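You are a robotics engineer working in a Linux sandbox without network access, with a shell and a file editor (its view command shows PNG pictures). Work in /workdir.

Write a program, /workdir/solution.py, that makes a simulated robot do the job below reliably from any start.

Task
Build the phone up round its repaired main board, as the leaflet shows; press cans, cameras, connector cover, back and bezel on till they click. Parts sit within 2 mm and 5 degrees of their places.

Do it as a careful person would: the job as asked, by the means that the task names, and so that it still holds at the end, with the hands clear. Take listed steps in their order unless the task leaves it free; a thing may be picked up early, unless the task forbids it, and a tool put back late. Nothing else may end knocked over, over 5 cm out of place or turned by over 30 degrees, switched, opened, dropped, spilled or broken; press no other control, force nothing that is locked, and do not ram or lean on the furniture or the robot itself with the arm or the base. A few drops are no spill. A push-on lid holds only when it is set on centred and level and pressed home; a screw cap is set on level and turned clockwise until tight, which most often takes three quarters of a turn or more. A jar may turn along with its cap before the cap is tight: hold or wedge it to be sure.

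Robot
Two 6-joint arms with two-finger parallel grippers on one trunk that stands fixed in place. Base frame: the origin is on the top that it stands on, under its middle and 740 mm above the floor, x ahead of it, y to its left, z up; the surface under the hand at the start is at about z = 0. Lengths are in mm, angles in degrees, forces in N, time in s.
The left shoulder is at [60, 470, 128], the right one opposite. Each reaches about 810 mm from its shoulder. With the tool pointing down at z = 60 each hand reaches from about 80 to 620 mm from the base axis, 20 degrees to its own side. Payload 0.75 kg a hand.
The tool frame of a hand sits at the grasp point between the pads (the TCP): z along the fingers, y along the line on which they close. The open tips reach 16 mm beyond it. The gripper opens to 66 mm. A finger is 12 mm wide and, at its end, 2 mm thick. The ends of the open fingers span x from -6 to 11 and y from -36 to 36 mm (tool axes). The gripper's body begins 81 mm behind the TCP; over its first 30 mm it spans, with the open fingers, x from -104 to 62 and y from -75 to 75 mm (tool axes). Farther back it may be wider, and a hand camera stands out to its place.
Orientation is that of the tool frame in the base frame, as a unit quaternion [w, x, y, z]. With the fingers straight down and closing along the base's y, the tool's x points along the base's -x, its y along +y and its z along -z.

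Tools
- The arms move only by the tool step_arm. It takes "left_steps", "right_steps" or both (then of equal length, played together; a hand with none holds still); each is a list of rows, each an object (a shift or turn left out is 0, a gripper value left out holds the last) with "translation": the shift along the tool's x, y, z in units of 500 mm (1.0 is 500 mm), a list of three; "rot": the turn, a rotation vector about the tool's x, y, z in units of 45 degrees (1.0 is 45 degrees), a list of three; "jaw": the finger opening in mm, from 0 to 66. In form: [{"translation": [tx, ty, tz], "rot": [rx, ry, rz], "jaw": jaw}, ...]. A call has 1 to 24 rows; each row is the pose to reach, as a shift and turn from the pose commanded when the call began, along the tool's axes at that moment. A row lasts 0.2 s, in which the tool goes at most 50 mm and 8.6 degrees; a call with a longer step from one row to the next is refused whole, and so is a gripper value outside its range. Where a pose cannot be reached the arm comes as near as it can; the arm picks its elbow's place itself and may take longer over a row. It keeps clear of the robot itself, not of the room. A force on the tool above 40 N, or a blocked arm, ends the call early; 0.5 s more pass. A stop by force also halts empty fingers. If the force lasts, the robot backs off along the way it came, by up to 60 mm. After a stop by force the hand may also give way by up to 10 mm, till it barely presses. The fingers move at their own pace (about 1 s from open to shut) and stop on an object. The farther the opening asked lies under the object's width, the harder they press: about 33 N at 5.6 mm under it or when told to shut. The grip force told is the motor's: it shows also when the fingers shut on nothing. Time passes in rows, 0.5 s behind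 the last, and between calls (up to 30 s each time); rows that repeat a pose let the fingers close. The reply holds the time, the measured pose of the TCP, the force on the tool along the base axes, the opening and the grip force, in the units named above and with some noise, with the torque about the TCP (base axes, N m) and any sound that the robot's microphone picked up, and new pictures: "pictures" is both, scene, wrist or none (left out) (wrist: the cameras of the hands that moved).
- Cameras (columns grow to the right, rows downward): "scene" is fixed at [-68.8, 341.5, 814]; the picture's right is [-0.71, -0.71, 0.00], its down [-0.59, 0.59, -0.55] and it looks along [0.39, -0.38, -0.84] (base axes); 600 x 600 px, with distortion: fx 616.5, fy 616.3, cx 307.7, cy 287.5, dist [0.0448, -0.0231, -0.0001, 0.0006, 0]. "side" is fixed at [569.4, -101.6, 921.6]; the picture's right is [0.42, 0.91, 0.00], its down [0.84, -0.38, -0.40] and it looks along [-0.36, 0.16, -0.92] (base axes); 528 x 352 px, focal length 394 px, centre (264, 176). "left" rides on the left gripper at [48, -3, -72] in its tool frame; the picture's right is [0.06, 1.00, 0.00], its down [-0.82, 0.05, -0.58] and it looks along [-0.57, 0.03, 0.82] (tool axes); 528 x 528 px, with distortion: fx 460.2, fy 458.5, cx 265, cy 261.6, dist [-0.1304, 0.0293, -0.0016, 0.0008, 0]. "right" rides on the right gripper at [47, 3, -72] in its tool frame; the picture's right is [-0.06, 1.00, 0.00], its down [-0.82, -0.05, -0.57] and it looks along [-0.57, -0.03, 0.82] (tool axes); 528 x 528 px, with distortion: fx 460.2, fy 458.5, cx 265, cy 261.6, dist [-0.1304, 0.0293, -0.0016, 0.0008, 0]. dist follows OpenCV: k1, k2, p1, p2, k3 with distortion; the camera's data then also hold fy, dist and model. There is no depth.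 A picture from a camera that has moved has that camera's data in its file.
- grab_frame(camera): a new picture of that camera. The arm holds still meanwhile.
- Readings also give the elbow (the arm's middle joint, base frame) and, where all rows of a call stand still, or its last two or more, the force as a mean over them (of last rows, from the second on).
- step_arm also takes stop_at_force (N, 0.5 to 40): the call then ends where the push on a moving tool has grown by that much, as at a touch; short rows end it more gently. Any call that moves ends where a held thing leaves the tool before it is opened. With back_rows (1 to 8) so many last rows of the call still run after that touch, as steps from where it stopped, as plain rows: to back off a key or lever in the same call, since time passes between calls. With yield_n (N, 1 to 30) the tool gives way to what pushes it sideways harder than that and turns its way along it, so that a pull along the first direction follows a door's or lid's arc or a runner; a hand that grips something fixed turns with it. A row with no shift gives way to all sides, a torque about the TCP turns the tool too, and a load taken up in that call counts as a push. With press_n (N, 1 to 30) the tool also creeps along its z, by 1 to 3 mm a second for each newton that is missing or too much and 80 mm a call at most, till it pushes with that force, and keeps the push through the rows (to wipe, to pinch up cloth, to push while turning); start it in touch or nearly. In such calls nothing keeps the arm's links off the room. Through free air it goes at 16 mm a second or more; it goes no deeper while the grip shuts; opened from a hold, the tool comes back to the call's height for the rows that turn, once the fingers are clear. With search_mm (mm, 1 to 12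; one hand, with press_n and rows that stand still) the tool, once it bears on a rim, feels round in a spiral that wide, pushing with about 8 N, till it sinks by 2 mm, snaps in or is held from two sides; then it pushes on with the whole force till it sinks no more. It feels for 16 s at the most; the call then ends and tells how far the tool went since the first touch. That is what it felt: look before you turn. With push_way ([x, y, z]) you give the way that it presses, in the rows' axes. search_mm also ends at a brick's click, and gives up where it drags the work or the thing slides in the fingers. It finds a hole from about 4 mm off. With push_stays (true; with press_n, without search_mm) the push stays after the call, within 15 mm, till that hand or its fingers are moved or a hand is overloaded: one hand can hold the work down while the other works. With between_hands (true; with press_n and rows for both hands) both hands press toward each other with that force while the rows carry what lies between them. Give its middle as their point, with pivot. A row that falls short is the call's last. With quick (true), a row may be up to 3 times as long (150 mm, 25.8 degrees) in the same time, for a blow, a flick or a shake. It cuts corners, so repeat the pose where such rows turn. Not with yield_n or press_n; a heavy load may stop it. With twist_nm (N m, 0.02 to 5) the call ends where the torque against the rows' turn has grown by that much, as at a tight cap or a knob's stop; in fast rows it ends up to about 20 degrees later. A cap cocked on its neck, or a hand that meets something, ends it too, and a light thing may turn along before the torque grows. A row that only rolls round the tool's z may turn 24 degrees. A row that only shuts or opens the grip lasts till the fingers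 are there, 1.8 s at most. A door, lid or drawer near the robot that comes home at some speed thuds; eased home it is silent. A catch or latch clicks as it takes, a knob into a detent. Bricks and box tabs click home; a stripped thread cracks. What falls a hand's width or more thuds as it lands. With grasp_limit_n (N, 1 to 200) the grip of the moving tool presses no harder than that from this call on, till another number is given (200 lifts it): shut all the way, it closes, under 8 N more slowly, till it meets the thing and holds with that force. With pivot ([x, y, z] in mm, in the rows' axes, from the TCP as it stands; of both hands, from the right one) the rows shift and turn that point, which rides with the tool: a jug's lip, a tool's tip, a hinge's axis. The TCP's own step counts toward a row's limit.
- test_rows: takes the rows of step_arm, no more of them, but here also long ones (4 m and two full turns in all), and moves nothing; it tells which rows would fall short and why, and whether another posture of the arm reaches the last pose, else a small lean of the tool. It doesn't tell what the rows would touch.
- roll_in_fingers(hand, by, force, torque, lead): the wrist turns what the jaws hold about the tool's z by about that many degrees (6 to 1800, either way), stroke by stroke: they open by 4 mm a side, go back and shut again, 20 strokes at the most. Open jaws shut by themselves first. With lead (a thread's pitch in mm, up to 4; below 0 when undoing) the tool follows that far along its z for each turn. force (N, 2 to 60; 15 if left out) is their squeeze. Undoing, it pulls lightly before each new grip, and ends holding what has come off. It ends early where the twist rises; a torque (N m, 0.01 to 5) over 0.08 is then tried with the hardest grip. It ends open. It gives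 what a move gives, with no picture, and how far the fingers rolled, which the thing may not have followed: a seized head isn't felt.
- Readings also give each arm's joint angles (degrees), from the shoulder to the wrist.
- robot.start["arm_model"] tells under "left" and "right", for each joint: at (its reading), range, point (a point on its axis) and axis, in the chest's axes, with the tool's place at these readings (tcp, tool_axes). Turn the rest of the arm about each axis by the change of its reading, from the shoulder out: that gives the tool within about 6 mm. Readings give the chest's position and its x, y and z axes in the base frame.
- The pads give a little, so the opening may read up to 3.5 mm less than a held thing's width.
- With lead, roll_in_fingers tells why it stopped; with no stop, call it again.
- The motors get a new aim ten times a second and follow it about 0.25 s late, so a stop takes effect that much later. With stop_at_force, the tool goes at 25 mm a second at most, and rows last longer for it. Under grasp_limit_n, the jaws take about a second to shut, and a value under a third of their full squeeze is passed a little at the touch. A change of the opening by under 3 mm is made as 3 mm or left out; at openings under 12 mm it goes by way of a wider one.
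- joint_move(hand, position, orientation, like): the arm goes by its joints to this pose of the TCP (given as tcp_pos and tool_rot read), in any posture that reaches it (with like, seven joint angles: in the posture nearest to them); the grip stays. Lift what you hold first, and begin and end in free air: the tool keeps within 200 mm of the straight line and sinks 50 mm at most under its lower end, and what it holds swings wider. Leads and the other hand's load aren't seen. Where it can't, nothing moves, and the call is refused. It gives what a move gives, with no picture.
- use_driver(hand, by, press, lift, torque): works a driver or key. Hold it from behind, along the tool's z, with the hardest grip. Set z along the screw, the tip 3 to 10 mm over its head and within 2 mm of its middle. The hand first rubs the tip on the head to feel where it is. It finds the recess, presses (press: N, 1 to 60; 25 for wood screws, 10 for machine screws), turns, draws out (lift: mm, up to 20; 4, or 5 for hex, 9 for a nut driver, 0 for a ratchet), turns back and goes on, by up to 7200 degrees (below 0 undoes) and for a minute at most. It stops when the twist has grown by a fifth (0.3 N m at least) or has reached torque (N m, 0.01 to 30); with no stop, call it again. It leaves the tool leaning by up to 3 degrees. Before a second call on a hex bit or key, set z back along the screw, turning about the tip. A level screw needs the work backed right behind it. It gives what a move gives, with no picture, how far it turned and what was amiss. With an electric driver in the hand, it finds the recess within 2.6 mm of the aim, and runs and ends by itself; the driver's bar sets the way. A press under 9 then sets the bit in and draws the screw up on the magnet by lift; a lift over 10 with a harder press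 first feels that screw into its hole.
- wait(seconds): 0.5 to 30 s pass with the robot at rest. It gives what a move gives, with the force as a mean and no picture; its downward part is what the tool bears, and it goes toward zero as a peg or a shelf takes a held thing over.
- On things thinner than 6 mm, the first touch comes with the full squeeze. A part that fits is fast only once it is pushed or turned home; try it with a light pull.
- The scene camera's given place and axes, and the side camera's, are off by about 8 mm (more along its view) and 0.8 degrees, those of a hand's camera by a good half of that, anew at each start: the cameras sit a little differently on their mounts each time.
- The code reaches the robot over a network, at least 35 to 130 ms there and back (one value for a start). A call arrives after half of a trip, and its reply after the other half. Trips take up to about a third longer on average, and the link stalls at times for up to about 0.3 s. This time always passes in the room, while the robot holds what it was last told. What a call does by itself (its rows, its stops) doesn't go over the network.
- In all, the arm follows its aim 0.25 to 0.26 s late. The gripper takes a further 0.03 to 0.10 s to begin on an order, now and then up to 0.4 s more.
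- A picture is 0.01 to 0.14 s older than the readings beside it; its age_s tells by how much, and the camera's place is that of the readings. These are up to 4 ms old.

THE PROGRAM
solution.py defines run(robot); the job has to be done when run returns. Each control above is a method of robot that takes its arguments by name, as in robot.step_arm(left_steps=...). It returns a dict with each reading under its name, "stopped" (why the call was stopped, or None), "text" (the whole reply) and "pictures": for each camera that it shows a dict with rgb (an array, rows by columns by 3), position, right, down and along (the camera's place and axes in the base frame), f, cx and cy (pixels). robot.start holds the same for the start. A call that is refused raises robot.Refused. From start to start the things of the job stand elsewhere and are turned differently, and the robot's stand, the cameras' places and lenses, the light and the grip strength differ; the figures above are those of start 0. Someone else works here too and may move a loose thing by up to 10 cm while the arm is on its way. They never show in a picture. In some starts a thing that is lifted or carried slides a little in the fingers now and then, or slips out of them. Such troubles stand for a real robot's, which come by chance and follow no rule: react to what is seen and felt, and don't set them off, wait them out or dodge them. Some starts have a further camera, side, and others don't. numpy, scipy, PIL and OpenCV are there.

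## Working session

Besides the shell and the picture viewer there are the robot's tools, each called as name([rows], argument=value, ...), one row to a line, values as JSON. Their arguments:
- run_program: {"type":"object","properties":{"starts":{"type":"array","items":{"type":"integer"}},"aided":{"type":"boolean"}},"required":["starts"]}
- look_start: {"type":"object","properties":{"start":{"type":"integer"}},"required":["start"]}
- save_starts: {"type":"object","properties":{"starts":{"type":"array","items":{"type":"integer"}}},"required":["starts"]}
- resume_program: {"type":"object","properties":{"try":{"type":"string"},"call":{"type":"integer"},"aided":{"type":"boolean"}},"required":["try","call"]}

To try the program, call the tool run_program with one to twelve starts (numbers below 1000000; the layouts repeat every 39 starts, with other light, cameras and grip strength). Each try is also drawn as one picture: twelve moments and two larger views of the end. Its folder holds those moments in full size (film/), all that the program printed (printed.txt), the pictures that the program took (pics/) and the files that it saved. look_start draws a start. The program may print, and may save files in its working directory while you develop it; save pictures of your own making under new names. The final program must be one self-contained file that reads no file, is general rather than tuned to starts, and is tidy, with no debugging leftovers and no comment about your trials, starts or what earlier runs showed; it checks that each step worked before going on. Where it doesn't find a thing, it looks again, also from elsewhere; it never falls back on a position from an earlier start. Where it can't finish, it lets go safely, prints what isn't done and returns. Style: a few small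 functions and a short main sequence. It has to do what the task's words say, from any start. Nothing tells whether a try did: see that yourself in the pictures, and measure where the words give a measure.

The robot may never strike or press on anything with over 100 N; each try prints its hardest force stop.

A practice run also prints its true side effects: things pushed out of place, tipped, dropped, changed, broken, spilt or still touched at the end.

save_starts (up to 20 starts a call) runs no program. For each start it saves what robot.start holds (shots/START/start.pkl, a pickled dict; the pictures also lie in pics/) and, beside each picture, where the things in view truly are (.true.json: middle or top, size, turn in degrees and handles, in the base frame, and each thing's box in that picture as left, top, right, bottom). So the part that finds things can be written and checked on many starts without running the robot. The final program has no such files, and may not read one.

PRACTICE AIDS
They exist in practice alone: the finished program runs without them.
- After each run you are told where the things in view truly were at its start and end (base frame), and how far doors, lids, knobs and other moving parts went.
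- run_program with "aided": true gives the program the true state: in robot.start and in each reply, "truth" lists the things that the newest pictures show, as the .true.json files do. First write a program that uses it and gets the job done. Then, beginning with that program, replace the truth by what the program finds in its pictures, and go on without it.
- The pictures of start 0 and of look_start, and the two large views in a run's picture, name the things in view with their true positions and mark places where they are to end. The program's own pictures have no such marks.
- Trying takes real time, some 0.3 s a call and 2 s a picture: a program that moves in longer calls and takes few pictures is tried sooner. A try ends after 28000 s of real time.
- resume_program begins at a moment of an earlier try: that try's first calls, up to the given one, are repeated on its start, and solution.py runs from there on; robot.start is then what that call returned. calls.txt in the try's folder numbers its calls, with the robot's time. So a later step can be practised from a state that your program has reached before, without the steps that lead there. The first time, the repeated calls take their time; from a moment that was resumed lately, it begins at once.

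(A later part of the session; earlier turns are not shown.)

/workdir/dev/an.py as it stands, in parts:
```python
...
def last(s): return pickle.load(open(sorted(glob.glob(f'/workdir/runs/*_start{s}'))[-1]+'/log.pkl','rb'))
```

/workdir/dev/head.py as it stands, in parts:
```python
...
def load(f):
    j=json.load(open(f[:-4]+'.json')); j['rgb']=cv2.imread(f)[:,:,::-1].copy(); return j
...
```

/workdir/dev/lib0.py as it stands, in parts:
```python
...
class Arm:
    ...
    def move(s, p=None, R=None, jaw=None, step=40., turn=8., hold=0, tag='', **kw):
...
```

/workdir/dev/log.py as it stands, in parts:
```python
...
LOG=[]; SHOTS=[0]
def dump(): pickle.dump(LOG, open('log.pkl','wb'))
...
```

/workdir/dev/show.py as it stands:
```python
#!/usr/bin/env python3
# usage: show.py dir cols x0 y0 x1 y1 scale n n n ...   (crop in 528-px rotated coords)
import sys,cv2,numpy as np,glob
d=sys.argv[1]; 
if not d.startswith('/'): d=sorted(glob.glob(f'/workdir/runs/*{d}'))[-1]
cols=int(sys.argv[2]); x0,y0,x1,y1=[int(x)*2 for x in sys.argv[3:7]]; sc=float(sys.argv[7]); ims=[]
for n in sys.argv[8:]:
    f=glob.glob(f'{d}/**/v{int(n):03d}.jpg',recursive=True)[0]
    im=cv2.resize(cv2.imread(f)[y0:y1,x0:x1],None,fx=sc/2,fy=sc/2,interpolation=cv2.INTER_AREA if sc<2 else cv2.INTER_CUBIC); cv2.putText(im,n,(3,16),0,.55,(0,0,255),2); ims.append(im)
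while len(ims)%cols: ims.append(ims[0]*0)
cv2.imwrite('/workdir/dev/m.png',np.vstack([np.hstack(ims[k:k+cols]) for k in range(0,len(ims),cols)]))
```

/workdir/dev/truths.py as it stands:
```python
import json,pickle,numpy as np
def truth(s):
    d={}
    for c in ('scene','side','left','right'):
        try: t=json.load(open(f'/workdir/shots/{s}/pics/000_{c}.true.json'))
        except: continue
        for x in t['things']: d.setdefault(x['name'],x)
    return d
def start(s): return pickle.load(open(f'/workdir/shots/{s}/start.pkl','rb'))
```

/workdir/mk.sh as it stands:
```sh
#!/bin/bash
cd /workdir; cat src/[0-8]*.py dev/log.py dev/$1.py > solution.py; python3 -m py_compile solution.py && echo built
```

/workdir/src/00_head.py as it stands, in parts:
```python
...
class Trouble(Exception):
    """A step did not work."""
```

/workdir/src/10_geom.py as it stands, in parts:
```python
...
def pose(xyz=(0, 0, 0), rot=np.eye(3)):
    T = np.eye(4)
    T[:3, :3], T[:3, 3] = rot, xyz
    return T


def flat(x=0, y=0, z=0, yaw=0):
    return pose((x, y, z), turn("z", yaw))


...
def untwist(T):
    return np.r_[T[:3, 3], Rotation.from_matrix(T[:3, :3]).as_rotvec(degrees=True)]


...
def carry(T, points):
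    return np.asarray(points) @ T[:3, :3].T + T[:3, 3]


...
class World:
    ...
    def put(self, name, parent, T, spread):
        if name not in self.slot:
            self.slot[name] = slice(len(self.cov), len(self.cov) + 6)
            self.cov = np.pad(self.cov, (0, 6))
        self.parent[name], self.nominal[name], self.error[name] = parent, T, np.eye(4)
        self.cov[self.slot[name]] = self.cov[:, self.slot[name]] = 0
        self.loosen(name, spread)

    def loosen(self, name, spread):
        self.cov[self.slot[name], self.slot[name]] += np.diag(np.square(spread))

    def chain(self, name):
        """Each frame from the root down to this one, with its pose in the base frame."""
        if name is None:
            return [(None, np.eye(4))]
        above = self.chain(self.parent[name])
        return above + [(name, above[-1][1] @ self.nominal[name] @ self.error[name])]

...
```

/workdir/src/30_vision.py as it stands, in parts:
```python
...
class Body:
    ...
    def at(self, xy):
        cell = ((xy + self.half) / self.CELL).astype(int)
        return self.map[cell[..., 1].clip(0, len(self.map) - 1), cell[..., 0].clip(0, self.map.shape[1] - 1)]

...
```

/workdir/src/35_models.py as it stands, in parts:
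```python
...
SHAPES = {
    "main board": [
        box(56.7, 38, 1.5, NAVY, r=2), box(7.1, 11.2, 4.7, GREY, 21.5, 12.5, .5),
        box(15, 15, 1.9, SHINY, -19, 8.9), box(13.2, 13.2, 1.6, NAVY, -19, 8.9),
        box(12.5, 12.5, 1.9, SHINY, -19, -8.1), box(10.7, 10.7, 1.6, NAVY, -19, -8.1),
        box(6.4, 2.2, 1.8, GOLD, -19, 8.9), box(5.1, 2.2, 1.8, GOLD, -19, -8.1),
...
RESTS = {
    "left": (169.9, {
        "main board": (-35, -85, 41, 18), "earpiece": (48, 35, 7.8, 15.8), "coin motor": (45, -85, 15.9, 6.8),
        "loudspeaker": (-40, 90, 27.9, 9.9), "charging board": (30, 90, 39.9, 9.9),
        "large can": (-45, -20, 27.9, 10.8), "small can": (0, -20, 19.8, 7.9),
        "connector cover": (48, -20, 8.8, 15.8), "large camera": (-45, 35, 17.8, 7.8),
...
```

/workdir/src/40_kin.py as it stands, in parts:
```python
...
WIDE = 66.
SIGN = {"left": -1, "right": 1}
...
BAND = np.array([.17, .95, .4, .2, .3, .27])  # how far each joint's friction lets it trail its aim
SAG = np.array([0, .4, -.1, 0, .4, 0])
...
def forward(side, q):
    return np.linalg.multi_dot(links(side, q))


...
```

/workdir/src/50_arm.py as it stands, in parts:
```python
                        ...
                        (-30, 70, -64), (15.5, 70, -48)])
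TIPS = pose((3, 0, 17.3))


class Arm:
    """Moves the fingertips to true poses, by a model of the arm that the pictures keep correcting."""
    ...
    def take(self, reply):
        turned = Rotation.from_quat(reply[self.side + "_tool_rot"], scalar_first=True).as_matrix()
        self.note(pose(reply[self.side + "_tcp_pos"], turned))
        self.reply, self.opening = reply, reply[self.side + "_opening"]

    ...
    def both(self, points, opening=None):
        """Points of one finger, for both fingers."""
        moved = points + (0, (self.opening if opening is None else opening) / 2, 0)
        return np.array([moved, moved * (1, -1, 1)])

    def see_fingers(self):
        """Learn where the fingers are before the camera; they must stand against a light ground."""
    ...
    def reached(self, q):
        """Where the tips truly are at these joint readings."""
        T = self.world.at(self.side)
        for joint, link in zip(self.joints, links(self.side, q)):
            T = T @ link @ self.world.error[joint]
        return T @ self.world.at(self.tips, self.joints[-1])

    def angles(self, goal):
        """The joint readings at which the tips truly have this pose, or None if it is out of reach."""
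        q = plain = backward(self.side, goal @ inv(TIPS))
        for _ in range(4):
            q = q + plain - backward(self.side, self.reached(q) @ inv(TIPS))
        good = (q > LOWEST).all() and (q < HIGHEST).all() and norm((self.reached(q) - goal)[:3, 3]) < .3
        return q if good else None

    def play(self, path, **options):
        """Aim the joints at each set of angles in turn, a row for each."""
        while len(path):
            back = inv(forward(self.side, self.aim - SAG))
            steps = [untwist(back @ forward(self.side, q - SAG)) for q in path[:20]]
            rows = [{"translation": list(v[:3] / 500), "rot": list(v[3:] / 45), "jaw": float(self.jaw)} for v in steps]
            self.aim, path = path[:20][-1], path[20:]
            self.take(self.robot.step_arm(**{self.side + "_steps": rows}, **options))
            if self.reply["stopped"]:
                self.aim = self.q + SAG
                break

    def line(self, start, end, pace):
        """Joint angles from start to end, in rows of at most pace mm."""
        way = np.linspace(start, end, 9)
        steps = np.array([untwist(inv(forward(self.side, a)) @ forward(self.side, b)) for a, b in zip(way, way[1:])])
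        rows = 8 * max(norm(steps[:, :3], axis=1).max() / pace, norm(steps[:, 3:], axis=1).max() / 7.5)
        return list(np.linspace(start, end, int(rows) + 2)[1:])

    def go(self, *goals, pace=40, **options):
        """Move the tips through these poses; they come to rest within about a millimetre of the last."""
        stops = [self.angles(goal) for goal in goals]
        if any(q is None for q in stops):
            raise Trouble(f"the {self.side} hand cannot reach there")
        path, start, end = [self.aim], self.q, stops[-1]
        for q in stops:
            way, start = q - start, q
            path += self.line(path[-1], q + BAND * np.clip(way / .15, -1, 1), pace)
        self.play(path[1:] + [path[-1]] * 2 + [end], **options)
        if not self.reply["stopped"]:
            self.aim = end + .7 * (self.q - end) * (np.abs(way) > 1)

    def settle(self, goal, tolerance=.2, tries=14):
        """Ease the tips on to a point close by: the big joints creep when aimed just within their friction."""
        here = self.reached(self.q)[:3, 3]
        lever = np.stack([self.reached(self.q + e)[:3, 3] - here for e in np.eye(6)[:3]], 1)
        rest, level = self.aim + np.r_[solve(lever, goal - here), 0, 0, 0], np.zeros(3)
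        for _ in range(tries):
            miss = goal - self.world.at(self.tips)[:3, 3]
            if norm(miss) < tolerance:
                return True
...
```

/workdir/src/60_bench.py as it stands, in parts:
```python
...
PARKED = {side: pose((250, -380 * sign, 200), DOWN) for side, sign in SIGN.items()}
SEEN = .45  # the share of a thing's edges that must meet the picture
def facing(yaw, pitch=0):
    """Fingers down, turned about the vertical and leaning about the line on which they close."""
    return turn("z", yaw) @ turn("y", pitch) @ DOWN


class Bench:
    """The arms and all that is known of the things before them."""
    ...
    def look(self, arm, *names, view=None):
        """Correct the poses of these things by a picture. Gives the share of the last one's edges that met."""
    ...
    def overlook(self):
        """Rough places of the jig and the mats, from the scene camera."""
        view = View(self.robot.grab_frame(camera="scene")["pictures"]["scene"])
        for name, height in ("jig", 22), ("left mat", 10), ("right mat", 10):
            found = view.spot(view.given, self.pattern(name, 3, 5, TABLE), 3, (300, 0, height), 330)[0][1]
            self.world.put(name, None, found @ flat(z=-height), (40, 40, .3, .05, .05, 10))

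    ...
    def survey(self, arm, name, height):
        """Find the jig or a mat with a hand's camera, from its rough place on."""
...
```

```bash
cd /workdir; cat > dev/t.py <<'E'
import pickle,numpy as np
np.set_printoptions(precision=2,suppress=True,linewidth=200)
L=sum([pickle.load(open(f'runs/016_start{s}/log.pkl','rb')) for s in (1,3,31)],[])
for tag in ('I','PI','P','Plat','pulse'):
  for place in ('mat','phone'):
    T=np.array([l['tr'] for l in L if l['tag']==tag and l['place']==place])
    lat=np.linalg.norm(T[...,:2],axis=2)
    print(tag,place,len(T),'lat',np.sqrt((lat**2).mean(0)),'\n          z  ',np.sqrt((T[...,2]**2).mean(0)),' first ok',[int(np.argmax(np.r_[(a<.25)&(abs(z)<.4),True])) for a,z in zip(lat,T[...,2])])
T=[l['tr'] for l in L if l['tag']=='PI']
for t in T[:3]: print(t.T)
E
python3 dev/t.py
```

```text
I mat 9 lat [1.25 1.04 0.9  1.12 1.33 1.11 1.03 0.67 0.82 0.97 1.03 1.25 1.06] 
          z   [2.46 2.56 2.24 1.81 1.29 0.77 0.79 1.15 1.35 1.37 1.38 1.24 1.09]  first ok [13, 13, 13, 13, 5, 13, 13, 13, 12]
I phone 9 lat [1.35 1.02 0.92 0.66 0.51 0.59 0.86 1.03 0.9  0.88 0.91 0.94 1.15] 
          z   [4.73 2.32 1.61 1.03 1.67 1.95 2.01 1.86 2.18 2.49 2.41 2.86 2.26]  first ok [13, 13, 13, 13, 13, 13, 3, 13, 13]
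PI mat 9 lat [0.82 1.24 1.05 1.27 0.94 1.21 1.28 0.96 1.25 1.18 1.11 1.38 1.09] 
          z   [1.5  1.69 0.99 0.93 1.54 0.82 0.83 1.57 0.68 0.92 0.9  0.8  0.6 ]  first ok [13, 13, 13, 13, 4, 13, 9, 13, 13]
PI phone 9 lat [1.03 1.05 1.59 1.29 1.69 1.95 2.12 1.49 2.13 1.77 1.76 1.76 1.87] 
          z   [2.98 3.37 4.68 6.16 6.56 7.14 8.17 7.05 8.87 7.4  7.95 7.66 8.59]  first ok [13, 13, 13, 13, 13, 13, 13, 13, 13]
P mat 9 lat [1.1  1.37 1.25 1.41 1.52 1.08 1.13 1.55 1.42 1.11 1.12 1.56 0.68] 
          z   [0.71 0.79 0.89 1.27 1.6  0.68 1.18 0.96 0.65 0.94 1.09 0.96 1.63]  first ok [13, 13, 13, 13, 7, 0, 13, 11, 13]
P phone 9 lat [1.92 1.15 1.18 1.56 1.48 1.55 1.72 1.2  1.52 1.96 1.5  1.11 0.95] 
          z   [3.08 2.7  2.31 1.96 2.64 3.87 4.31 2.5  3.15 4.77 3.53 2.07 3.89]  first ok [13, 13, 13, 13, 13, 13, 13, 13, 13]
Plat mat 9 lat [1.12 0.97 0.83 0.56 0.59 0.4  0.28 0.27 0.25 0.25 0.25 0.25 0.27] 
          z   [0.99 1.49 1.49 1.47 1.49 1.5  1.46 1.5  1.48 1.5  1.51 1.54 1.57]  first ok [13, 2, 13, 12, 13, 4, 13, 13, 7]
Plat phone 9 lat [1.32 1.14 1.07 1.1  0.89 1.35 1.41 1.52 1.54 1.58 1.56 1.85 1.73] 
          z   [3.86 4.66 3.82 4.6  4.09 4.7  4.86 4.98 4.86 5.22 4.74 5.61 4.56]  first ok [13, 13, 13, 13, 13, 13, 13, 13, 13]
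pulse mat 9 lat [1.   0.54 0.65 1.22 1.09 1.89 1.75 1.97 1.62 1.86 1.94 1.82 2.04] 
          z   [1.01 0.9  0.54 0.83 1.37 1.58 2.36 2.   2.29 2.09 2.51 1.76 2.68]  first ok [13, 13, 2, 13, 13, 13, 13, 13, 5]
pulse phone 9 lat [1.1  1.3  1.41 1.19 1.15 1.5  1.31 1.69 1.32 1.16 1.37 1.45 1.43] 
          z   [4.55 4.41 2.98 3.04 3.37 3.58 3.44 4.19 3.77 3.07 3.26 3.79 3.83]  first ok [13, 13, 13, 13, 13, 13, 12, 13, 13]
[[-0.2   0.06  1.81  1.51  1.01  0.37 -0.12  0.39  1.22 -0.46 -0.75 -0.66 -0.26]
 [-0.13  1.21 -0.87 -0.43 -0.14  0.57  0.86  0.48 -1.28  0.93  1.47  1.23  0.83]
 [-0.92  0.49  0.16 -0.22 -0.62 -0.51 -0.51  0.39  0.26 -1.73 -0.09  0.09  0.39]
 [36.2  37.2  38.2  39.1  40.3  41.2  42.2  43.1  44.1  45.1  46.   47.   47.9 ]]
[[ -0.71   0.71  -0.56   1.34  -0.69   1.24  -0.88   0.6   -1.67   0.48  -1.08   0.67  -1.08]
 [ -0.74  -0.81   1.26  -2.13   1.24  -2.03   2.03  -1.38   3.23  -0.41   1.93  -0.85   1.73]
 [  1.73  -0.69  -0.86  10.91 -10.09  10.21 -12.75   8.61 -14.96   8.43 -10.85   8.21 -10.75]
 [117.4  118.4  119.3  120.3  121.2  122.2  123.2  124.1  125.1  126.   127.   127.9  128.9 ]]
[[  0.38  -0.47  -0.34   0.27   1.22   0.37  -0.93   0.16   2.3    0.22  -1.49   0.59   1.71]
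 [  0.71   1.06   1.02   0.55  -0.49   0.26   1.58   0.29  -1.98   0.23   2.07  -0.13  -1.34]
 [ -0.89  -0.99   0.14   0.42   0.09  -1.01  -0.97   1.42   0.5   -1.99  -0.97   2.12  -0.28]
 [198.4  199.3  200.3  201.3  202.2  203.2  204.1  205.1  206.1  207.   208.   208.9  209.9 ]]
```

```bash
cd /workdir; cat > dev/e10.py <<'E'
def run(robot):
    b=Bench(robot); world=b.world; A=b.arms['left']; B=b.arms['right']
    B.go(PARKED['right']); A.go(PARKED['left']); b.overlook()
    rng=np.random.default_rng(0)
    def here(): return world.at(A.tips)[:3,3]
    def ctl(goal,act,free,kp,lim,ki):
        T=A.reached(A.q); Jm=np.stack([np.r_[(A.reached(A.q+e*.01)-T)[:3,3],untwist(A.reached(A.q+e*.01)@inv(T))[3:]]*100 for e in np.eye(6)],1)
        rest=A.aim.copy(); tr=[]
        for k in range(12):
            miss=goal-here(); tr.append(np.r_[miss,A.reply['clock'],A.q,A.aim])
            need=np.zeros(6); need[act]=solve(Jm[:2,act],miss[:2])
            def full(d):
                d=d.copy()
                if free: d[free]=-solve(Jm[3:,free],Jm[3:]@d)
                return d
            rest=rest+full(ki*need)
            A.play([rest+full(np.clip(kp*need,-lim*BAND,lim*BAND))]*2)
        miss=goal-here(); tr.append(np.r_[miss,A.reply['clock'],A.q,A.aim])
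        return np.array(tr)
    V={'elb-sh':([0,2],[1,3,5],3,.8,.25),
       'wr-sh':([0,4],[1,3,5],2,.8,.25),
       'elb':([0,2],[],3,.8,.25),
       'wrist':([3,4],[],2,.8,.25),
       'elb-wr':([0,2],[4,3,5],3,.8,.25)}
    for rep in range(5):
        for name,v in V.items():
            c=world.at('jig')[:3,3]+np.r_[rng.uniform(-30,50),rng.uniform(-20,20),0]; c[2]=70
            for p in (0,-15,-22,-28):
                R=facing(-90,p)
                if A.angles(pose(c+(0,-10,25),R)) is not None and A.angles(pose(c,R)) is not None: break
            else: continue
            A.go(pose(c+(0,0,25),R)); A.go(pose(c,R),pace=8)
            tr=ctl(c,*v); LOG.append(dict(tag=name,place='phone',tr=tr))
        dump()
E
./mk.sh e10
```

```text
built
```

run_program(starts=[0,3])

```text
start 0: the program ran to its end; ended at 406 s after 353 calls; force stops 0; side effects: none; picture: runs/017_start0/film.png
truly, at the start (base frame, mm): repaired main board middle [275.0, 220.0, 16.0], turned -103.0 degrees; phone earpiece middle [374.0, 113.0, 15.0], turned -103.0 degrees; coin motor middle [258.0, 142.0, 15.0], turned -103.0 degrees; loudspeaker box middle [447.0, 187.0, 16.0], turned -103.0 degrees; small charging board middle [432.0, 119.0, 15.0], turned -103.0 degrees; flat phone battery middle [218.0, -147.0, 15.0], turned -110.0 degrees; charging coil plate middle [293.0, -174.0, 13.0], turned -110.0 degrees; sim card carrier middle [377.0, -191.0, 15.0], turned -110.0 degrees; large shield can middle [341.0, 216.0, 14.0], turned -103.0 degrees; small shield can middle [331.0, 172.0, 14.0], turned -103.0 degrees; connector cover middle [321.0, 125.0, 14.0], turned -103.0 degrees; large camera middle [395.0, 204.0, 15.0], turned -103.0 degrees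; small camera middle [385.0, 160.0, 15.0], turned -103.0 degrees; teal phone back middle [233.0, -253.0, 14.0], turned -110.0 degrees; camera bezel middle [358.0, -261.0, 14.0], turned -110.0 degrees; open phone frame middle [358.0, 0.0, 27.0], turned -90.0 degrees
truly, at the end (base frame, mm): repaired main board middle [275.0, 220.0, 16.0], turned -103.0 degrees; phone earpiece middle [374.0, 113.0, 15.0], turned -103.0 degrees; coin motor middle [258.0, 142.0, 15.0], turned -103.0 degrees; loudspeaker box middle [447.0, 187.0, 16.0], turned -103.0 degrees; small charging board middle [432.0, 119.0, 15.0], turned -103.0 degrees; flat phone battery middle [218.0, -147.0, 15.0], turned -110.0 degrees; charging coil plate middle [293.0, -174.0, 13.0], turned -110.0 degrees; sim card carrier middle [377.0, -191.0, 15.0], turned -110.0 degrees; large shield can middle [341.0, 216.0, 14.0], turned -103.0 degrees; small shield can middle [331.0, 172.0, 14.0], turned -103.0 degrees; connector cover middle [321.0, 125.0, 14.0], turned -103.0 degrees; large camera middle [395.0, 204.0, 15.0], turned -103.0 degrees; small camera middle [385.0, 160.0, 15.0], turned -103.0 degrees; teal phone back middle [233.0, -253.0, 14.0], turned -110.0 degrees; camera bezel middle [358.0, -261.0, 14.0], turned -110.0 degrees; open phone frame middle [358.0, 0.0, 27.0], turned -90.0 degrees

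start 3: the program ran to its end; ended at 385 s after 353 calls; force stops 0; side effects: none; picture: runs/017_start3/film.png
truly, at the start (base frame, mm): repaired main board middle [154.0, 217.0, 16.0], turned -116.0 degrees; phone earpiece middle [225.0, 89.0, 15.0], turned -116.0 degrees; coin motor middle [119.0, 145.0, 15.0], turned -116.0 degrees; loudspeaker box middle [313.0, 144.0, 16.0], turned -116.0 degrees; small charging board middle [282.0, 81.0, 15.0], turned -116.0 degrees; flat phone battery middle [246.0, -191.0, 15.0], turned -106.0 degrees; charging coil plate middle [322.0, -214.0, 13.0], turned -106.0 degrees; sim card carrier middle [407.0, -226.0, 15.0], turned -106.0 degrees; large shield can middle [217.0, 197.0, 14.0], turned -116.0 degrees; small shield can middle [197.0, 157.0, 14.0], turned -116.0 degrees; connector cover middle [176.0, 114.0, 14.0], turned -116.0 degrees; large camera middle [266.0, 173.0, 15.0], turned -116.0 degrees; small camera middle [246.0, 132.0, 15.0], turned -116.0 degrees; teal phone back middle [267.0, -296.0, 14.0], turned -106.0 degrees; camera bezel middle [392.0, -296.0, 14.0], turned -106.0 degrees; open phone frame middle [308.0, -50.0, 27.0], turned -90.0 degrees
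truly, at the end (base frame, mm): repaired main board middle [154.0, 217.0, 16.0], turned -116.0 degrees; phone earpiece middle [225.0, 89.0, 15.0], turned -116.0 degrees; coin motor middle [119.0, 145.0, 15.0], turned -116.0 degrees; loudspeaker box middle [313.0, 144.0, 16.0], turned -116.0 degrees; small charging board middle [282.0, 81.0, 15.0], turned -116.0 degrees; flat phone battery middle [246.0, -191.0, 15.0], turned -106.0 degrees; charging coil plate middle [322.0, -214.0, 13.0], turned -106.0 degrees; sim card carrier middle [407.0, -226.0, 15.0], turned -106.0 degrees; large shield can middle [217.0, 197.0, 14.0], turned -116.0 degrees; small shield can middle [197.0, 157.0, 14.0], turned -116.0 degrees; connector cover middle [176.0, 114.0, 14.0], turned -116.0 degrees; large camera middle [266.0, 173.0, 15.0], turned -116.0 degrees; small camera middle [246.0, 132.0, 15.0], turned -116.0 degrees; teal phone back middle [267.0, -296.0, 14.0], turned -106.0 degrees; camera bezel middle [392.0, -296.0, 14.0], turned -106.0 degrees; open phone frame middle [308.0, -50.0, 27.0], turned -90.0 degrees
```

```bash
cd /workdir; cat > dev/t.py <<'E'
import pickle,numpy as np
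np.set_printoptions(precision=2,suppress=True,linewidth=200)
L=sum([pickle.load(open(f'runs/017_start{s}/log.pkl','rb')) for s in (0,3)],[])
for tag in ('elb-sh','wr-sh','elb','wrist','elb-wr'):
    T=np.array([l['tr'] for l in L if l['tag']==tag])
    lat=np.linalg.norm(T[...,:2],axis=2)
    print(tag,len(T),'lat',np.sqrt((lat**2).mean(0)),'\n          z  ',np.sqrt((T[...,2]**2).mean(0)),' first ok',[int(np.argmax(np.r_[(a<.25),True])) for a,z in zip(lat,T[...,2])])
    print('   z0',T[:,0,2],'elbow',T[:,0,6])
E
python3 dev/t.py
```

```text
elb-sh 10 lat [1.07 1.14 0.83 0.72 0.64 0.57 0.44 0.35 0.35 0.41 0.42 0.56 0.37] 
          z   [3.7  4.49 4.44 4.41 4.43 4.39 4.28 4.16 4.13 3.98 3.9  3.67 3.94]  first ok [5, 7, 4, 6, 1, 13, 3, 12, 8, 13]
   z0 [ 0.08 -2.21  4.78 -6.02  3.1   6.3  -1.55 -4.52 -0.51  0.48] elbow [62.51 54.88 50.04 62.8  39.72 42.73 47.87 52.97 43.79 45.46]
wr-sh 10 lat [1.46 0.93 0.71 0.56 0.42 0.32 0.24 0.23 0.24 0.22 0.22 0.17 0.21] 
          z   [4.12 3.76 3.72 3.7  3.69 3.71 3.69 3.7  3.71 3.77 3.78 3.78 3.78]  first ok [1, 10, 2, 2, 4, 8, 5, 5, 6, 7]
   z0 [ 2.2  -3.13 -0.09  0.71 -3.12  3.39 -4.58 -1.02  0.89 10.5 ] elbow [47.04 54.18 43.59 57.97 64.63 51.1  46.18 48.97 60.97 45.62]
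elb 10 lat [1.56 1.03 0.72 0.79 0.91 1.05 0.59 0.75 0.4  0.74 0.63 0.8  0.8 ] 
          z   [5.33 5.05 3.41 4.27 3.38 3.77 3.96 4.21 3.79 4.56 3.91 4.67 3.72]  first ok [2, 11, 9, 13, 7, 7, 13, 13, 13, 6]
   z0 [ 4.29 -2.83 11.56  7.3  -2.39 -7.03 -0.85  3.49  1.69 -0.11] elbow [45.06 59.53 40.2  40.86 55.51 50.67 53.05 45.54 47.65 59.15]
wrist 10 lat [1.1  0.93 0.69 0.7  0.39 0.45 0.55 0.39 0.54 0.47 0.49 0.45 0.38] 
          z   [4.33 4.6  4.32 4.21 4.09 4.03 4.3  4.06 3.9  3.85 3.72 3.59 3.62]  first ok [0, 2, 3, 6, 1, 9, 3, 2, 13, 4]
   z0 [ 4.99 -4.42  2.3  -0.9   1.8  -6.44  8.7  -1.21 -2.62 -2.92] elbow [47.26 61.69 40.31 53.14 54.21 52.53 43.22 48.02 57.91 58.56]
elb-wr 10 lat [1.26 1.04 1.15 1.26 1.27 1.11 1.18 1.05 0.85 0.83 0.91 0.83 0.79] 
          z   [3.17 3.49 3.44 3.47 3.37 3.37 3.41 3.55 3.25 3.33 3.44 3.63 3.7 ]  first ok [13, 13, 13, 13, 11, 13, 7, 13, 13, 3]
   z0 [-2.7  -1.89  2.4  -2.41 -2.49 -6.02 -4.23 -2.02  0.16 -3.72] elbow [51.99 48.7  43.54 57.62 59.77 57.08 53.45 48.96 50.55 63.32]
```

```bash
cd /workdir
python3 - <<'E'
import sys; sys.path.insert(0,'dev')
from truths import truth
d={}
for s in range(39):
    t=truth(s); d.setdefault(tuple(t['open phone frame']['centre'][:2]) if 'open phone frame' in t else None,[]).append(s)
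print(d)
E
cat dev/errs.py | head -5; ls runs/016_start1
```

```text
{(358.0, 0.0): [0, 10, 12, 20, 21, 25, 33], (308.0, 0.0): [1, 22], (308.0, -50.0): [2, 3, 4, 5, 6, 8, 9, 11, 13, 15, 17, 18, 24, 27, 28, 29, 30, 31, 34, 35, 37, 38], (358.0, -50.0): [7, 14, 16, 23, 36], None: [19, 26, 32]}
exec(open('dev/head.py').read()); exec(open('dev/lib0.py').read()); exec(open('dev/kin.py').read()); exec(open('dev/data.py').read())
from scipy.optimize import least_squares
def chain(side,q):
    s=SIGN[side]; S=shoulder(side)
    A=rz(s*q[0]); B=A@ry(q[1]+q[2]-90); e=S+A@ry(q[1]+CRANK-90)[:,0]*UPPER; w=e+B[:,0]*FORE
calls.txt
film
film.png
log.pkl
pics
printed.txt
solution.py
v001.jpg
v002.jpg
v003.jpg
v004.jpg
v005.jpg
```

```bash
cd /workdir; python3 - <<'E'
s=open('src/50_arm.py').read()
a=s.index('    def play(')
s=s[:a]+'''    def play(self, path, **options):
        """Aim the joints at each set of angles in turn, a row for each."""
        while len(path):
            back = inv(forward(self.side, self.aim - SAG))
            steps = [untwist(back @ forward(self.side, q - SAG)) for q in path[:20]]
            rows = [{"translation": list(v[:3] / 500), "rot": list(v[3:] / 45), "jaw": float(self.jaw)} for v in steps]
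            self.aim, path = path[:20][-1], path[20:]
            self.take(self.robot.step_arm(**{self.side + "_steps": rows}, **options))
            if self.reply["stopped"]:
                self.aim = self.q + SAG
                break

    def line(self, start, end, pace):
        """Joint angles from start to end, in rows of at most pace mm."""
        way = np.linspace(start, end, 9)
        steps = np.array([untwist(inv(forward(self.side, a)) @ forward(self.side, b)) for a, b in zip(way, way[1:])])
        rows = 8 * max(norm(steps[:, :3], axis=1).max() / pace, norm(steps[:, 3:], axis=1).max() / 7.5)
        return list(np.linspace(start, end, int(rows) + 2)[1:])

    def go(self, *goals, pace=40, **options):
        """Move the tips through these poses; they come to rest within a few millimetres of the last."""
        stops = [self.angles(goal) for goal in goals]
        if any(q is None for q in stops):
            raise Trouble(f"the {self.side} hand cannot reach there")
        path, start = [self.aim], self.q
        for q in stops:
            path += self.line(path[-1], q + lead(q - start), pace)
            start = q
        self.play(path[1:] + [path[-1]] * 2 + [start], **options)

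    def settle(self, goal, across=.25, height=.4, spin=.3, tries=25):
        """Ease the tips on to a pose close by. The stiff shoulder is left where it is; the other joints do it."""
        bias = np.zeros(6)
        for k in range(tries):
            here = self.world.at(self.tips)
            miss, slack = gap(here, goal), 1 + max(k - 8, 0) / 8
            if norm(miss[:2]) < across * slack and abs(miss[2]) < height * slack and abs(miss[5]) < spin * slack:
                return True
            lever = np.stack([gap(here, self.reached(self.q + e / 100)) * 100 for e in np.eye(6)], 1)
            miss[2] -= np.clip(miss[2], -height / 2, height / 2)
            need = np.zeros(6)
            if norm(miss[:3]) > 2 or abs(miss[5]) > spin * slack:
                free, weight = [0, 2, 3, 4, 5], np.array([1, 1, 1, .5, .1, 3])
                need[free] = np.linalg.lstsq(lever[:, free] * weight[:, None], miss * weight)[0]
                rest = self.q + need + bias
                self.play(self.line(self.aim, rest + lead(need), 5) + [rest + lead(need), rest])
            else:
                need[FINE] = solve(lever[:3, FINE], miss[:3])
                bias += .25 * np.clip(need, -BAND / 2, BAND / 2)
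                step = np.zeros(6)
                step[FINE] = (self.q + need + lead(need) + bias - self.aim)[FINE]
                step[IDLE] = -solve(lever[3:, IDLE], lever[3:] @ step)
                self.play([self.aim + step] * 2)
        return False

    def grip(self, jaw, rows=3, **options):
        self.jaw = min(jaw, WIDE)
        self.play([self.aim] * rows, **options)


def gap(here, there):
    """The shift and the turn from one pose to another, in the base's axes."""
    return np.r_[(there - here)[:3, 3], untwist(there @ inv(here))[3:]]


def lead(way):
    """How far beyond its goal each joint is aimed, to get there against its friction."""
    return np.clip(2 * way, -.8 * BAND, .8 * BAND)

'''
s=s.replace("TIPS = pose((3, 0, 17.3))","TIPS = pose((3, 0, 17.3))\nFINE, IDLE = [0, 2, 4], [1, 3, 5]")
open('src/50_arm.py','w').write(s)
E
cat > src/70_parts.py <<'E'

# ---------------------------------------------------------------- picking and placing


@dataclass
class Part:
    name: str
    host: str
    seat: tuple  # where its underside belongs on the host
    across: bool  # the fingers close along its x, else along its y
    low: float  # the fingertips' lowest corner, above its underside
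    clicks: bool = False
    hold: tuple = (0, 0)

    @property
    def side(self):
        return "left" if self.name in RESTS["left"][1] else "right"

    @property
    def width(self):
        return SHAPES[self.name][0][2 if self.across else 3]

    def grip(self, yaw, pitch):
        """The tips' pose on the part, with the middle of what they touch at its hold."""
        rot = facing(yaw, pitch)
        downhill = rot[:, 0] * (-1 if rot[2, 0] > 0 else 1)
        touch = min(10, (SHAPES[self.name][0][5] - self.low) / (1e-6 - downhill[2]))
        return pose((*(self.hold - downhill[:2] * (5 - touch / 2)), self.low - 5 * downhill[2]), rot)


PARTS = [
    Part("main board", "frame", (0, 41.3, 25.1), False, -1),
    Part("large can", "main board", (1, 5, 1.5), False, .7, True),
    Part("small can", "main board", (20, -4, 1.5), False, .7, True),
    Part("large camera", "main board", (-19, 8.9, 1.6), False, 1.4, True),
    Part("small camera", "main board", (-19, -8.1, 1.6), False, 1.4, True),
    Part("connector cover", "main board", (1, -13.5, 1.5), True, .6, True),
    Part("coin motor", "frame", (-17, -42.1, 25.1), False, 1.5),
    Part("earpiece", "frame", (0, 66.8, 25.1), True, 2, hold=(0, -1)),
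    Part("charging board", "frame", (12.1, -61, 25.1), False, -1),
    Part("loudspeaker", "frame", (-17.4, -61, 25.1), False, 2.5),
    Part("battery", "frame", (0, -6.4, 25.1), False, 2),
    Part("coil plate", "battery", (0, 0, 4.1), False, -1),
    Part("SIM carrier", "frame", (20, -42.2, 25.4), False, 0, hold=(11, 0)),
    Part("back", "frame", (0, 0, 30.8), True, -.7, True),
    Part("bezel", "back", (-19, 41.8, 1), True, .5, True)]
FINGER_SKIN = np.array([(x, y, -h) for h in (0, .7, 1.5, 3, 5, 8)
                        for x in np.linspace(-5.3 - .37 * h, 5.2 + .2 * h, 12)
                        for y in np.linspace(.1 * h - .2, 1.9 + .445 * h, 4)])


def above(T, height):
    return flat(z=height) @ T


def headroom(bench, arm, tips, openings, held):
    """How far this pose of the tips must be raised for the fingers to clear everything."""
    points = carry(tips, np.vstack([arm.both(FINGER_SKIN, opening).reshape(-1, 3) for opening in openings]))
    need = -points[:, 2].min()
    for name, body in bench.bodies.items():
        if name != held:
            local = carry(inv(bench.world.at(name)), points)
            need = max(need, (body.tops[body.at(local[:, :2])] - local[:, 2]).max())
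    return need


def choose_grip(bench, arm, part):
    """The most upright grip with which the arm reaches both the part and its seat."""
    ends = bench.world.at(part.name), bench.world.at(part.host) @ pose(part.seat)
    yaw = 90 if part.across else 90 + 90 * SIGN[arm.side]
    for pitch in 0, -4, -8, -12, -16, -20, -24, -28, -32:
        grip = part.grip(yaw, pitch)
        reach = [arm.angles(above(end @ grip, height)) for end in ends for height in (0, 35)]
        if all(q is not None and q[2] > 33 for q in reach):
            return grip
    raise Trouble(f"the {part.name} is out of reach")


def travel(arm, goal, height=85):
    here = arm.world.at(arm.tips)
    lifted = [above(T, height - T[2, 3]) for T in (here, goal) if T[2, 3] < height - 10]
    arm.go(*[T for T in lifted if arm.angles(T) is not None], goal)


def pick(bench, arm, part):
    world, mat = bench.world, arm.side + " mat"
    grip = choose_grip(bench, arm, part)
    arm.jaw = min(part.width + 9, WIDE)
    travel(arm, above(world.at(part.name) @ grip, 30))
    world.loosen(part.name, (1.5, 1.5, 0, 0, 0, 2.5))
    if not bench.look(arm, mat, part.name) > SEEN:
        raise Trouble(f"the {part.name} is not where it was")
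    arm.go(above(world.at(part.name) @ grip, 9), pace=10)
    bench.look(arm, mat, part.name)
    arm.settle(world.at(part.name) @ grip, .6, .3, 1)
    bench.look(arm, mat, part.name)
    arm.settle(world.at(part.name) @ grip, .6, .3, 1)
    arm.grip(0, 8, grasp_limit_n=10)
    world.loosen(part.name, (.6, .6, .05, .3, .3, 1.5))
    bench.look(arm, mat, part.name)
    world.move(part.name, arm.tips, (.1, .1, .1, .5, .5, .3))
    arm.go(above(world.at(arm.tips), 30), pace=8)
    bench.look(arm, mat, part.name)


def place(bench, arm, part):
    world = bench.world
    sights = [name for name, _ in world.chain(part.host)[1:]] + [part.name]

    def goal(height=0):
        return above(world.at(part.host) @ pose(part.seat) @ world.at(arm.tips, part.name), height)
    loose = part.width + 1.5
    drop = max(headroom(bench, arm, goal(), (part.width, loose), part.name) + .4, .6)
    travel(arm, goal(drop + 30))
    bench.look(arm, *sights)
    arm.go(goal(drop + 10), pace=10)
    bench.look(arm, *sights)
    arm.settle(goal(drop + 1.5), .6, 1)
    bench.look(arm, *sights)
    arm.settle(goal(drop))
    bench.look(arm, *sights)
    arm.settle(goal(drop))
    print(part.name, "drop", drop, "miss", gap(world.at(arm.tips), goal(drop)))
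    arm.grip(loose)
    world.put(part.name, part.host, pose(part.seat), (1, 1, .5, 1.5, 1.5, 2))
    arm.go(above(world.at(arm.tips), 25), pace=8)
    arm.grip(WIDE)
    bench.look(arm, *sights)
    print(part.name, "sits", untwist(inv(pose(part.seat)) @ world.at(part.name, part.host)))

E
python3 - <<'E'
s=open('/workdir/src/10_geom.py').read()
s=s.replace('''    def loosen(''','''    def move(self, name, parent, spread):
        """Hang a frame on another parent, where it is now."""
        change = np.eye(len(self.cov))
        change[self.slot[name]] = self.lever(name, parent)
        self.cov = change @ self.cov @ change.T
        self.nominal[name], self.error[name], self.parent[name] = self.at(name, parent), np.eye(4), parent
        self.loosen(name, spread)

    def loosen(''')
open('/workdir/src/10_geom.py','w').write(s)
E
cat >> dev/log.py <<'E'
_settle=Arm.settle
def _st(self,goal,*a,**k):
    t=self.reply['clock']; m0=gap(self.world.at(self.tips),goal); r=_settle(self,goal,*a,**k)
    print('  settle',r,'%.0fs'%(self.reply['clock']-t),m0,'->',gap(self.world.at(self.tips),goal)); return r
Arm.settle=_st
_take=Arm.take; CALLS=[0]
def _tk(self,reply):
    _take(self,reply)
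    known=('clock','left','right','chest')
    extra=[l for l in reply.get('text','').split('\n') if not l.startswith(known)]
    if extra or reply.get('stopped'): print('  !! t=%.1f'%reply['clock'],reply.get('stopped'),extra)
    if hasattr(self,'aim'): LOG.append(dict(t=reply['clock'],side=self.side,q=self.q,aim=self.aim,tips=self.world.at(self.tips),F=reply[self.side+'_force'],o=self.opening,gf=reply[self.side+'_gripper_force']))
Arm.take=_tk
def keep(b,tag):
    r=b.robot; b.robot=None
    for a in b.arms.values(): a.robot=None
    pickle.dump((b.world.__dict__,{s:{k:v for k,v in a.__dict__.items() if k!='world'} for s,a in b.arms.items()}),open(f'state_{tag}.pkl','wb'))
    b.robot=r
    for a in b.arms.values(): a.robot=r
    print('== kept',tag,'at t=',max(a.reply['clock'] for a in b.arms.values()))
def quiet(run):
    import io,contextlib,traceback
    def go(robot):
        buf=open('full.txt','w')
        with contextlib.redirect_stdout(buf):
            try: run(robot)
            except Exception: traceback.print_exc(file=buf)
        buf.close(); dump()
        print(''.join(l for l in open('full.txt') if not l.startswith(('  v','  settle','=='))))
    return go
E
cat > dev/e11.py <<'E'
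@quiet
def run(robot):
    b=Bench(robot); world=b.world; A=b.arms['left']; B=b.arms['right']
    B.go(PARKED['right']); A.go(PARKED['left']); b.overlook()
    b.survey(A,'left mat',10)
    A.see_fingers(); A.grip(30); A.see_fingers(); A.jaw=66
    b.survey(A,'jig',22)
    b.look(A,'jig','frame')
    for part in PARTS[:3]:
        keep(b,part.name)
        pick(b,A,part); print(part.name,'held',A.opening,A.reply['left_gripper_force'],untwist(world.at(A.tips,part.name))[:3])
        place(b,A,part)
E
./mk.sh e11
```

```text
built
```

run_program(starts=[1,3])

```text
start 1: the program ran to its end; ended at 246 s after 228 calls; force stops 0; side effects: none; picture: runs/018_start1/film.png
truly, at the start (base frame, mm): repaired main board middle [245.0, 223.0, 16.0], turned -103.0 degrees; phone earpiece middle [344.0, 116.0, 15.0], turned -103.0 degrees; coin motor middle [227.0, 145.0, 15.0], turned -103.0 degrees; loudspeaker box middle [416.0, 190.0, 16.0], turned -103.0 degrees; small charging board middle [401.0, 121.0, 15.0], turned -103.0 degrees; flat phone battery middle [242.0, -165.0, 15.0], turned -102.0 degrees; charging coil plate middle [320.0, -182.0, 13.0], turned -102.0 degrees; sim card carrier middle [406.0, -188.0, 15.0], turned -102.0 degrees; large shield can middle [310.0, 218.0, 14.0], turned -103.0 degrees; small shield can middle [300.0, 174.0, 14.0], turned -103.0 degrees; connector cover middle [290.0, 128.0, 14.0], turned -103.0 degrees; large camera middle [364.0, 206.0, 15.0], turned -103.0 degrees; small camera middle [354.0, 163.0, 15.0], turned -103.0 degrees; teal phone back middle [271.0, -269.0, 14.0], turned -102.0 degrees; camera bezel middle [396.0, -259.0, 14.0], turned -102.0 degrees; open phone frame middle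 [308.0, 0.0, 27.0], turned -90.0 degrees
truly, at the end (base frame, mm): repaired main board middle [349.0, -1.0, 28.0], turned -90.0 degrees; phone earpiece middle [344.0, 116.0, 15.0], turned -103.0 degrees; coin motor middle [227.0, 145.0, 15.0], turned -103.0 degrees; loudspeaker box middle [416.0, 190.0, 16.0], turned -103.0 degrees; small charging board middle [401.0, 121.0, 15.0], turned -103.0 degrees; flat phone battery middle [242.0, -165.0, 15.0], turned -102.0 degrees; charging coil plate middle [320.0, -182.0, 13.0], turned -102.0 degrees; sim card carrier middle [406.0, -188.0, 15.0], turned -102.0 degrees; large shield can middle [354.0, -2.0, 29.0], turned -94.0 degrees; small shield can middle [348.0, -19.0, 28.0], turned -84.0 degrees; connector cover middle [290.0, 128.0, 14.0], turned -103.0 degrees; large camera middle [364.0, 206.0, 15.0], turned -103.0 degrees; small camera middle [354.0, 163.0, 15.0], turned -103.0 degrees; teal phone back middle [271.0, -269.0, 14.0], turned -102.0 degrees; camera bezel middle [396.0, -259.0, 14.0], turned -102.0 degrees; open phone frame middle [308.0, 0.0, 27.0], turned -90.0 degrees
main board held 37.4 9.8 [ 1.44  0.06 -1.61]
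main board drop 8.674079431007383 miss [-0.06 -0.16 -0.17 -0.1   0.39  0.03]
main board sits [ 1.09  1.27  0.3   0.47 -0.43 -0.51]
large can held 21.6 9.9 [ 1.59  0.05 -0.09]
large can drop 1.1130511984328328 miss [-0.81 -0.67  0.29 -0.19 -0.65 -0.32]
large can sits [-0.73 -1.93 -0.1   0.66  0.54 -2.58]
small can held 13.7 10.0 [0.47 1.36 0.05]
small can drop 2.5970465204596267 miss [ 0.1   0.13 -0.23 -0.42 -1.51 -0.22]
small can sits [ 0. -0.  0. -0.  0. -0.]

start 3: the program ran to its end; ended at 71 s after 56 calls; force stops 0; side effects: none; picture: runs/018_start3/film.png
truly, at the start (base frame, mm): repaired main board middle [154.0, 217.0, 16.0], turned -116.0 degrees; phone earpiece middle [225.0, 89.0, 15.0], turned -116.0 degrees; coin motor middle [119.0, 145.0, 15.0], turned -116.0 degrees; loudspeaker box middle [313.0, 144.0, 16.0], turned -116.0 degrees; small charging board middle [282.0, 81.0, 15.0], turned -116.0 degrees; flat phone battery middle [246.0, -191.0, 15.0], turned -106.0 degrees; charging coil plate middle [322.0, -214.0, 13.0], turned -106.0 degrees; sim card carrier middle [407.0, -226.0, 15.0], turned -106.0 degrees; large shield can middle [217.0, 197.0, 14.0], turned -116.0 degrees; small shield can middle [197.0, 157.0, 14.0], turned -116.0 degrees; connector cover middle [176.0, 114.0, 14.0], turned -116.0 degrees; large camera middle [266.0, 173.0, 15.0], turned -116.0 degrees; small camera middle [246.0, 132.0, 15.0], turned -116.0 degrees; teal phone back middle [267.0, -296.0, 14.0], turned -106.0 degrees; camera bezel middle [392.0, -296.0, 14.0], turned -106.0 degrees; open phone frame middle [308.0, -50.0, 27.0], turned -90.0 degrees
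truly, at the end (base frame, mm): repaired main board middle [155.0, 217.0, 16.0], turned -117.0 degrees; phone earpiece middle [225.0, 91.0, 15.0], turned -116.0 degrees; coin motor middle [119.0, 145.0, 15.0], turned -116.0 degrees; loudspeaker box middle [313.0, 144.0, 16.0], turned -116.0 degrees; small charging board middle [282.0, 83.0, 15.0], turned -117.0 degrees; flat phone battery middle [246.0, -191.0, 15.0], turned -106.0 degrees; charging coil plate middle [322.0, -214.0, 13.0], turned -106.0 degrees; sim card carrier middle [407.0, -226.0, 15.0], turned -106.0 degrees; large shield can middle [217.0, 196.0, 14.0], turned -116.0 degrees; small shield can middle [197.0, 157.0, 14.0], turned -116.0 degrees; connector cover middle [176.0, 114.0, 14.0], turned -116.0 degrees; large camera middle [266.0, 172.0, 15.0], turned -116.0 degrees; small camera middle [246.0, 133.0, 15.0], turned -116.0 degrees; teal phone back middle [267.0, -296.0, 14.0], turned -106.0 degrees; camera bezel middle [392.0, -296.0, 14.0], turned -106.0 degrees; small parts board middle [215.0, 148.0, 7.0], turned -116.0 degrees
  !! t=36.9 stopped in row 3 (left hand): the held thing left the tool; the commanded pose is now the measured one ['stopped in row 3 (left hand): the held thing left the tool; the commanded pose is now the measured one']
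main board held 8.8 0.0 [ 0.37 -2.53  0.47]
main board drop 7.545734744055517 miss [-0.17 -0.17 -0.03 -0.1  -0.43 -0.17]
main board sits [ 0. -0.  0. -0. -0.  0.]
Traceback (most recent call last):
  File "solution.py", line 913, in go
    try: run(robot)
         ~~~^^^^^^^
  File "solution.py", line 928, in run
    pick(b,A,part); print(part.name,'held',A.opening,A.reply['left_gripper_force'],untwist(world.at(A.tips,part.name))[:3])
    ~~~~^^^^^^^^^^
  File "solution.py", line 823, in pick
    raise Trouble(f"the {part.name} is not where it was")
<run_path>.Trouble: the large can is not where it was
```

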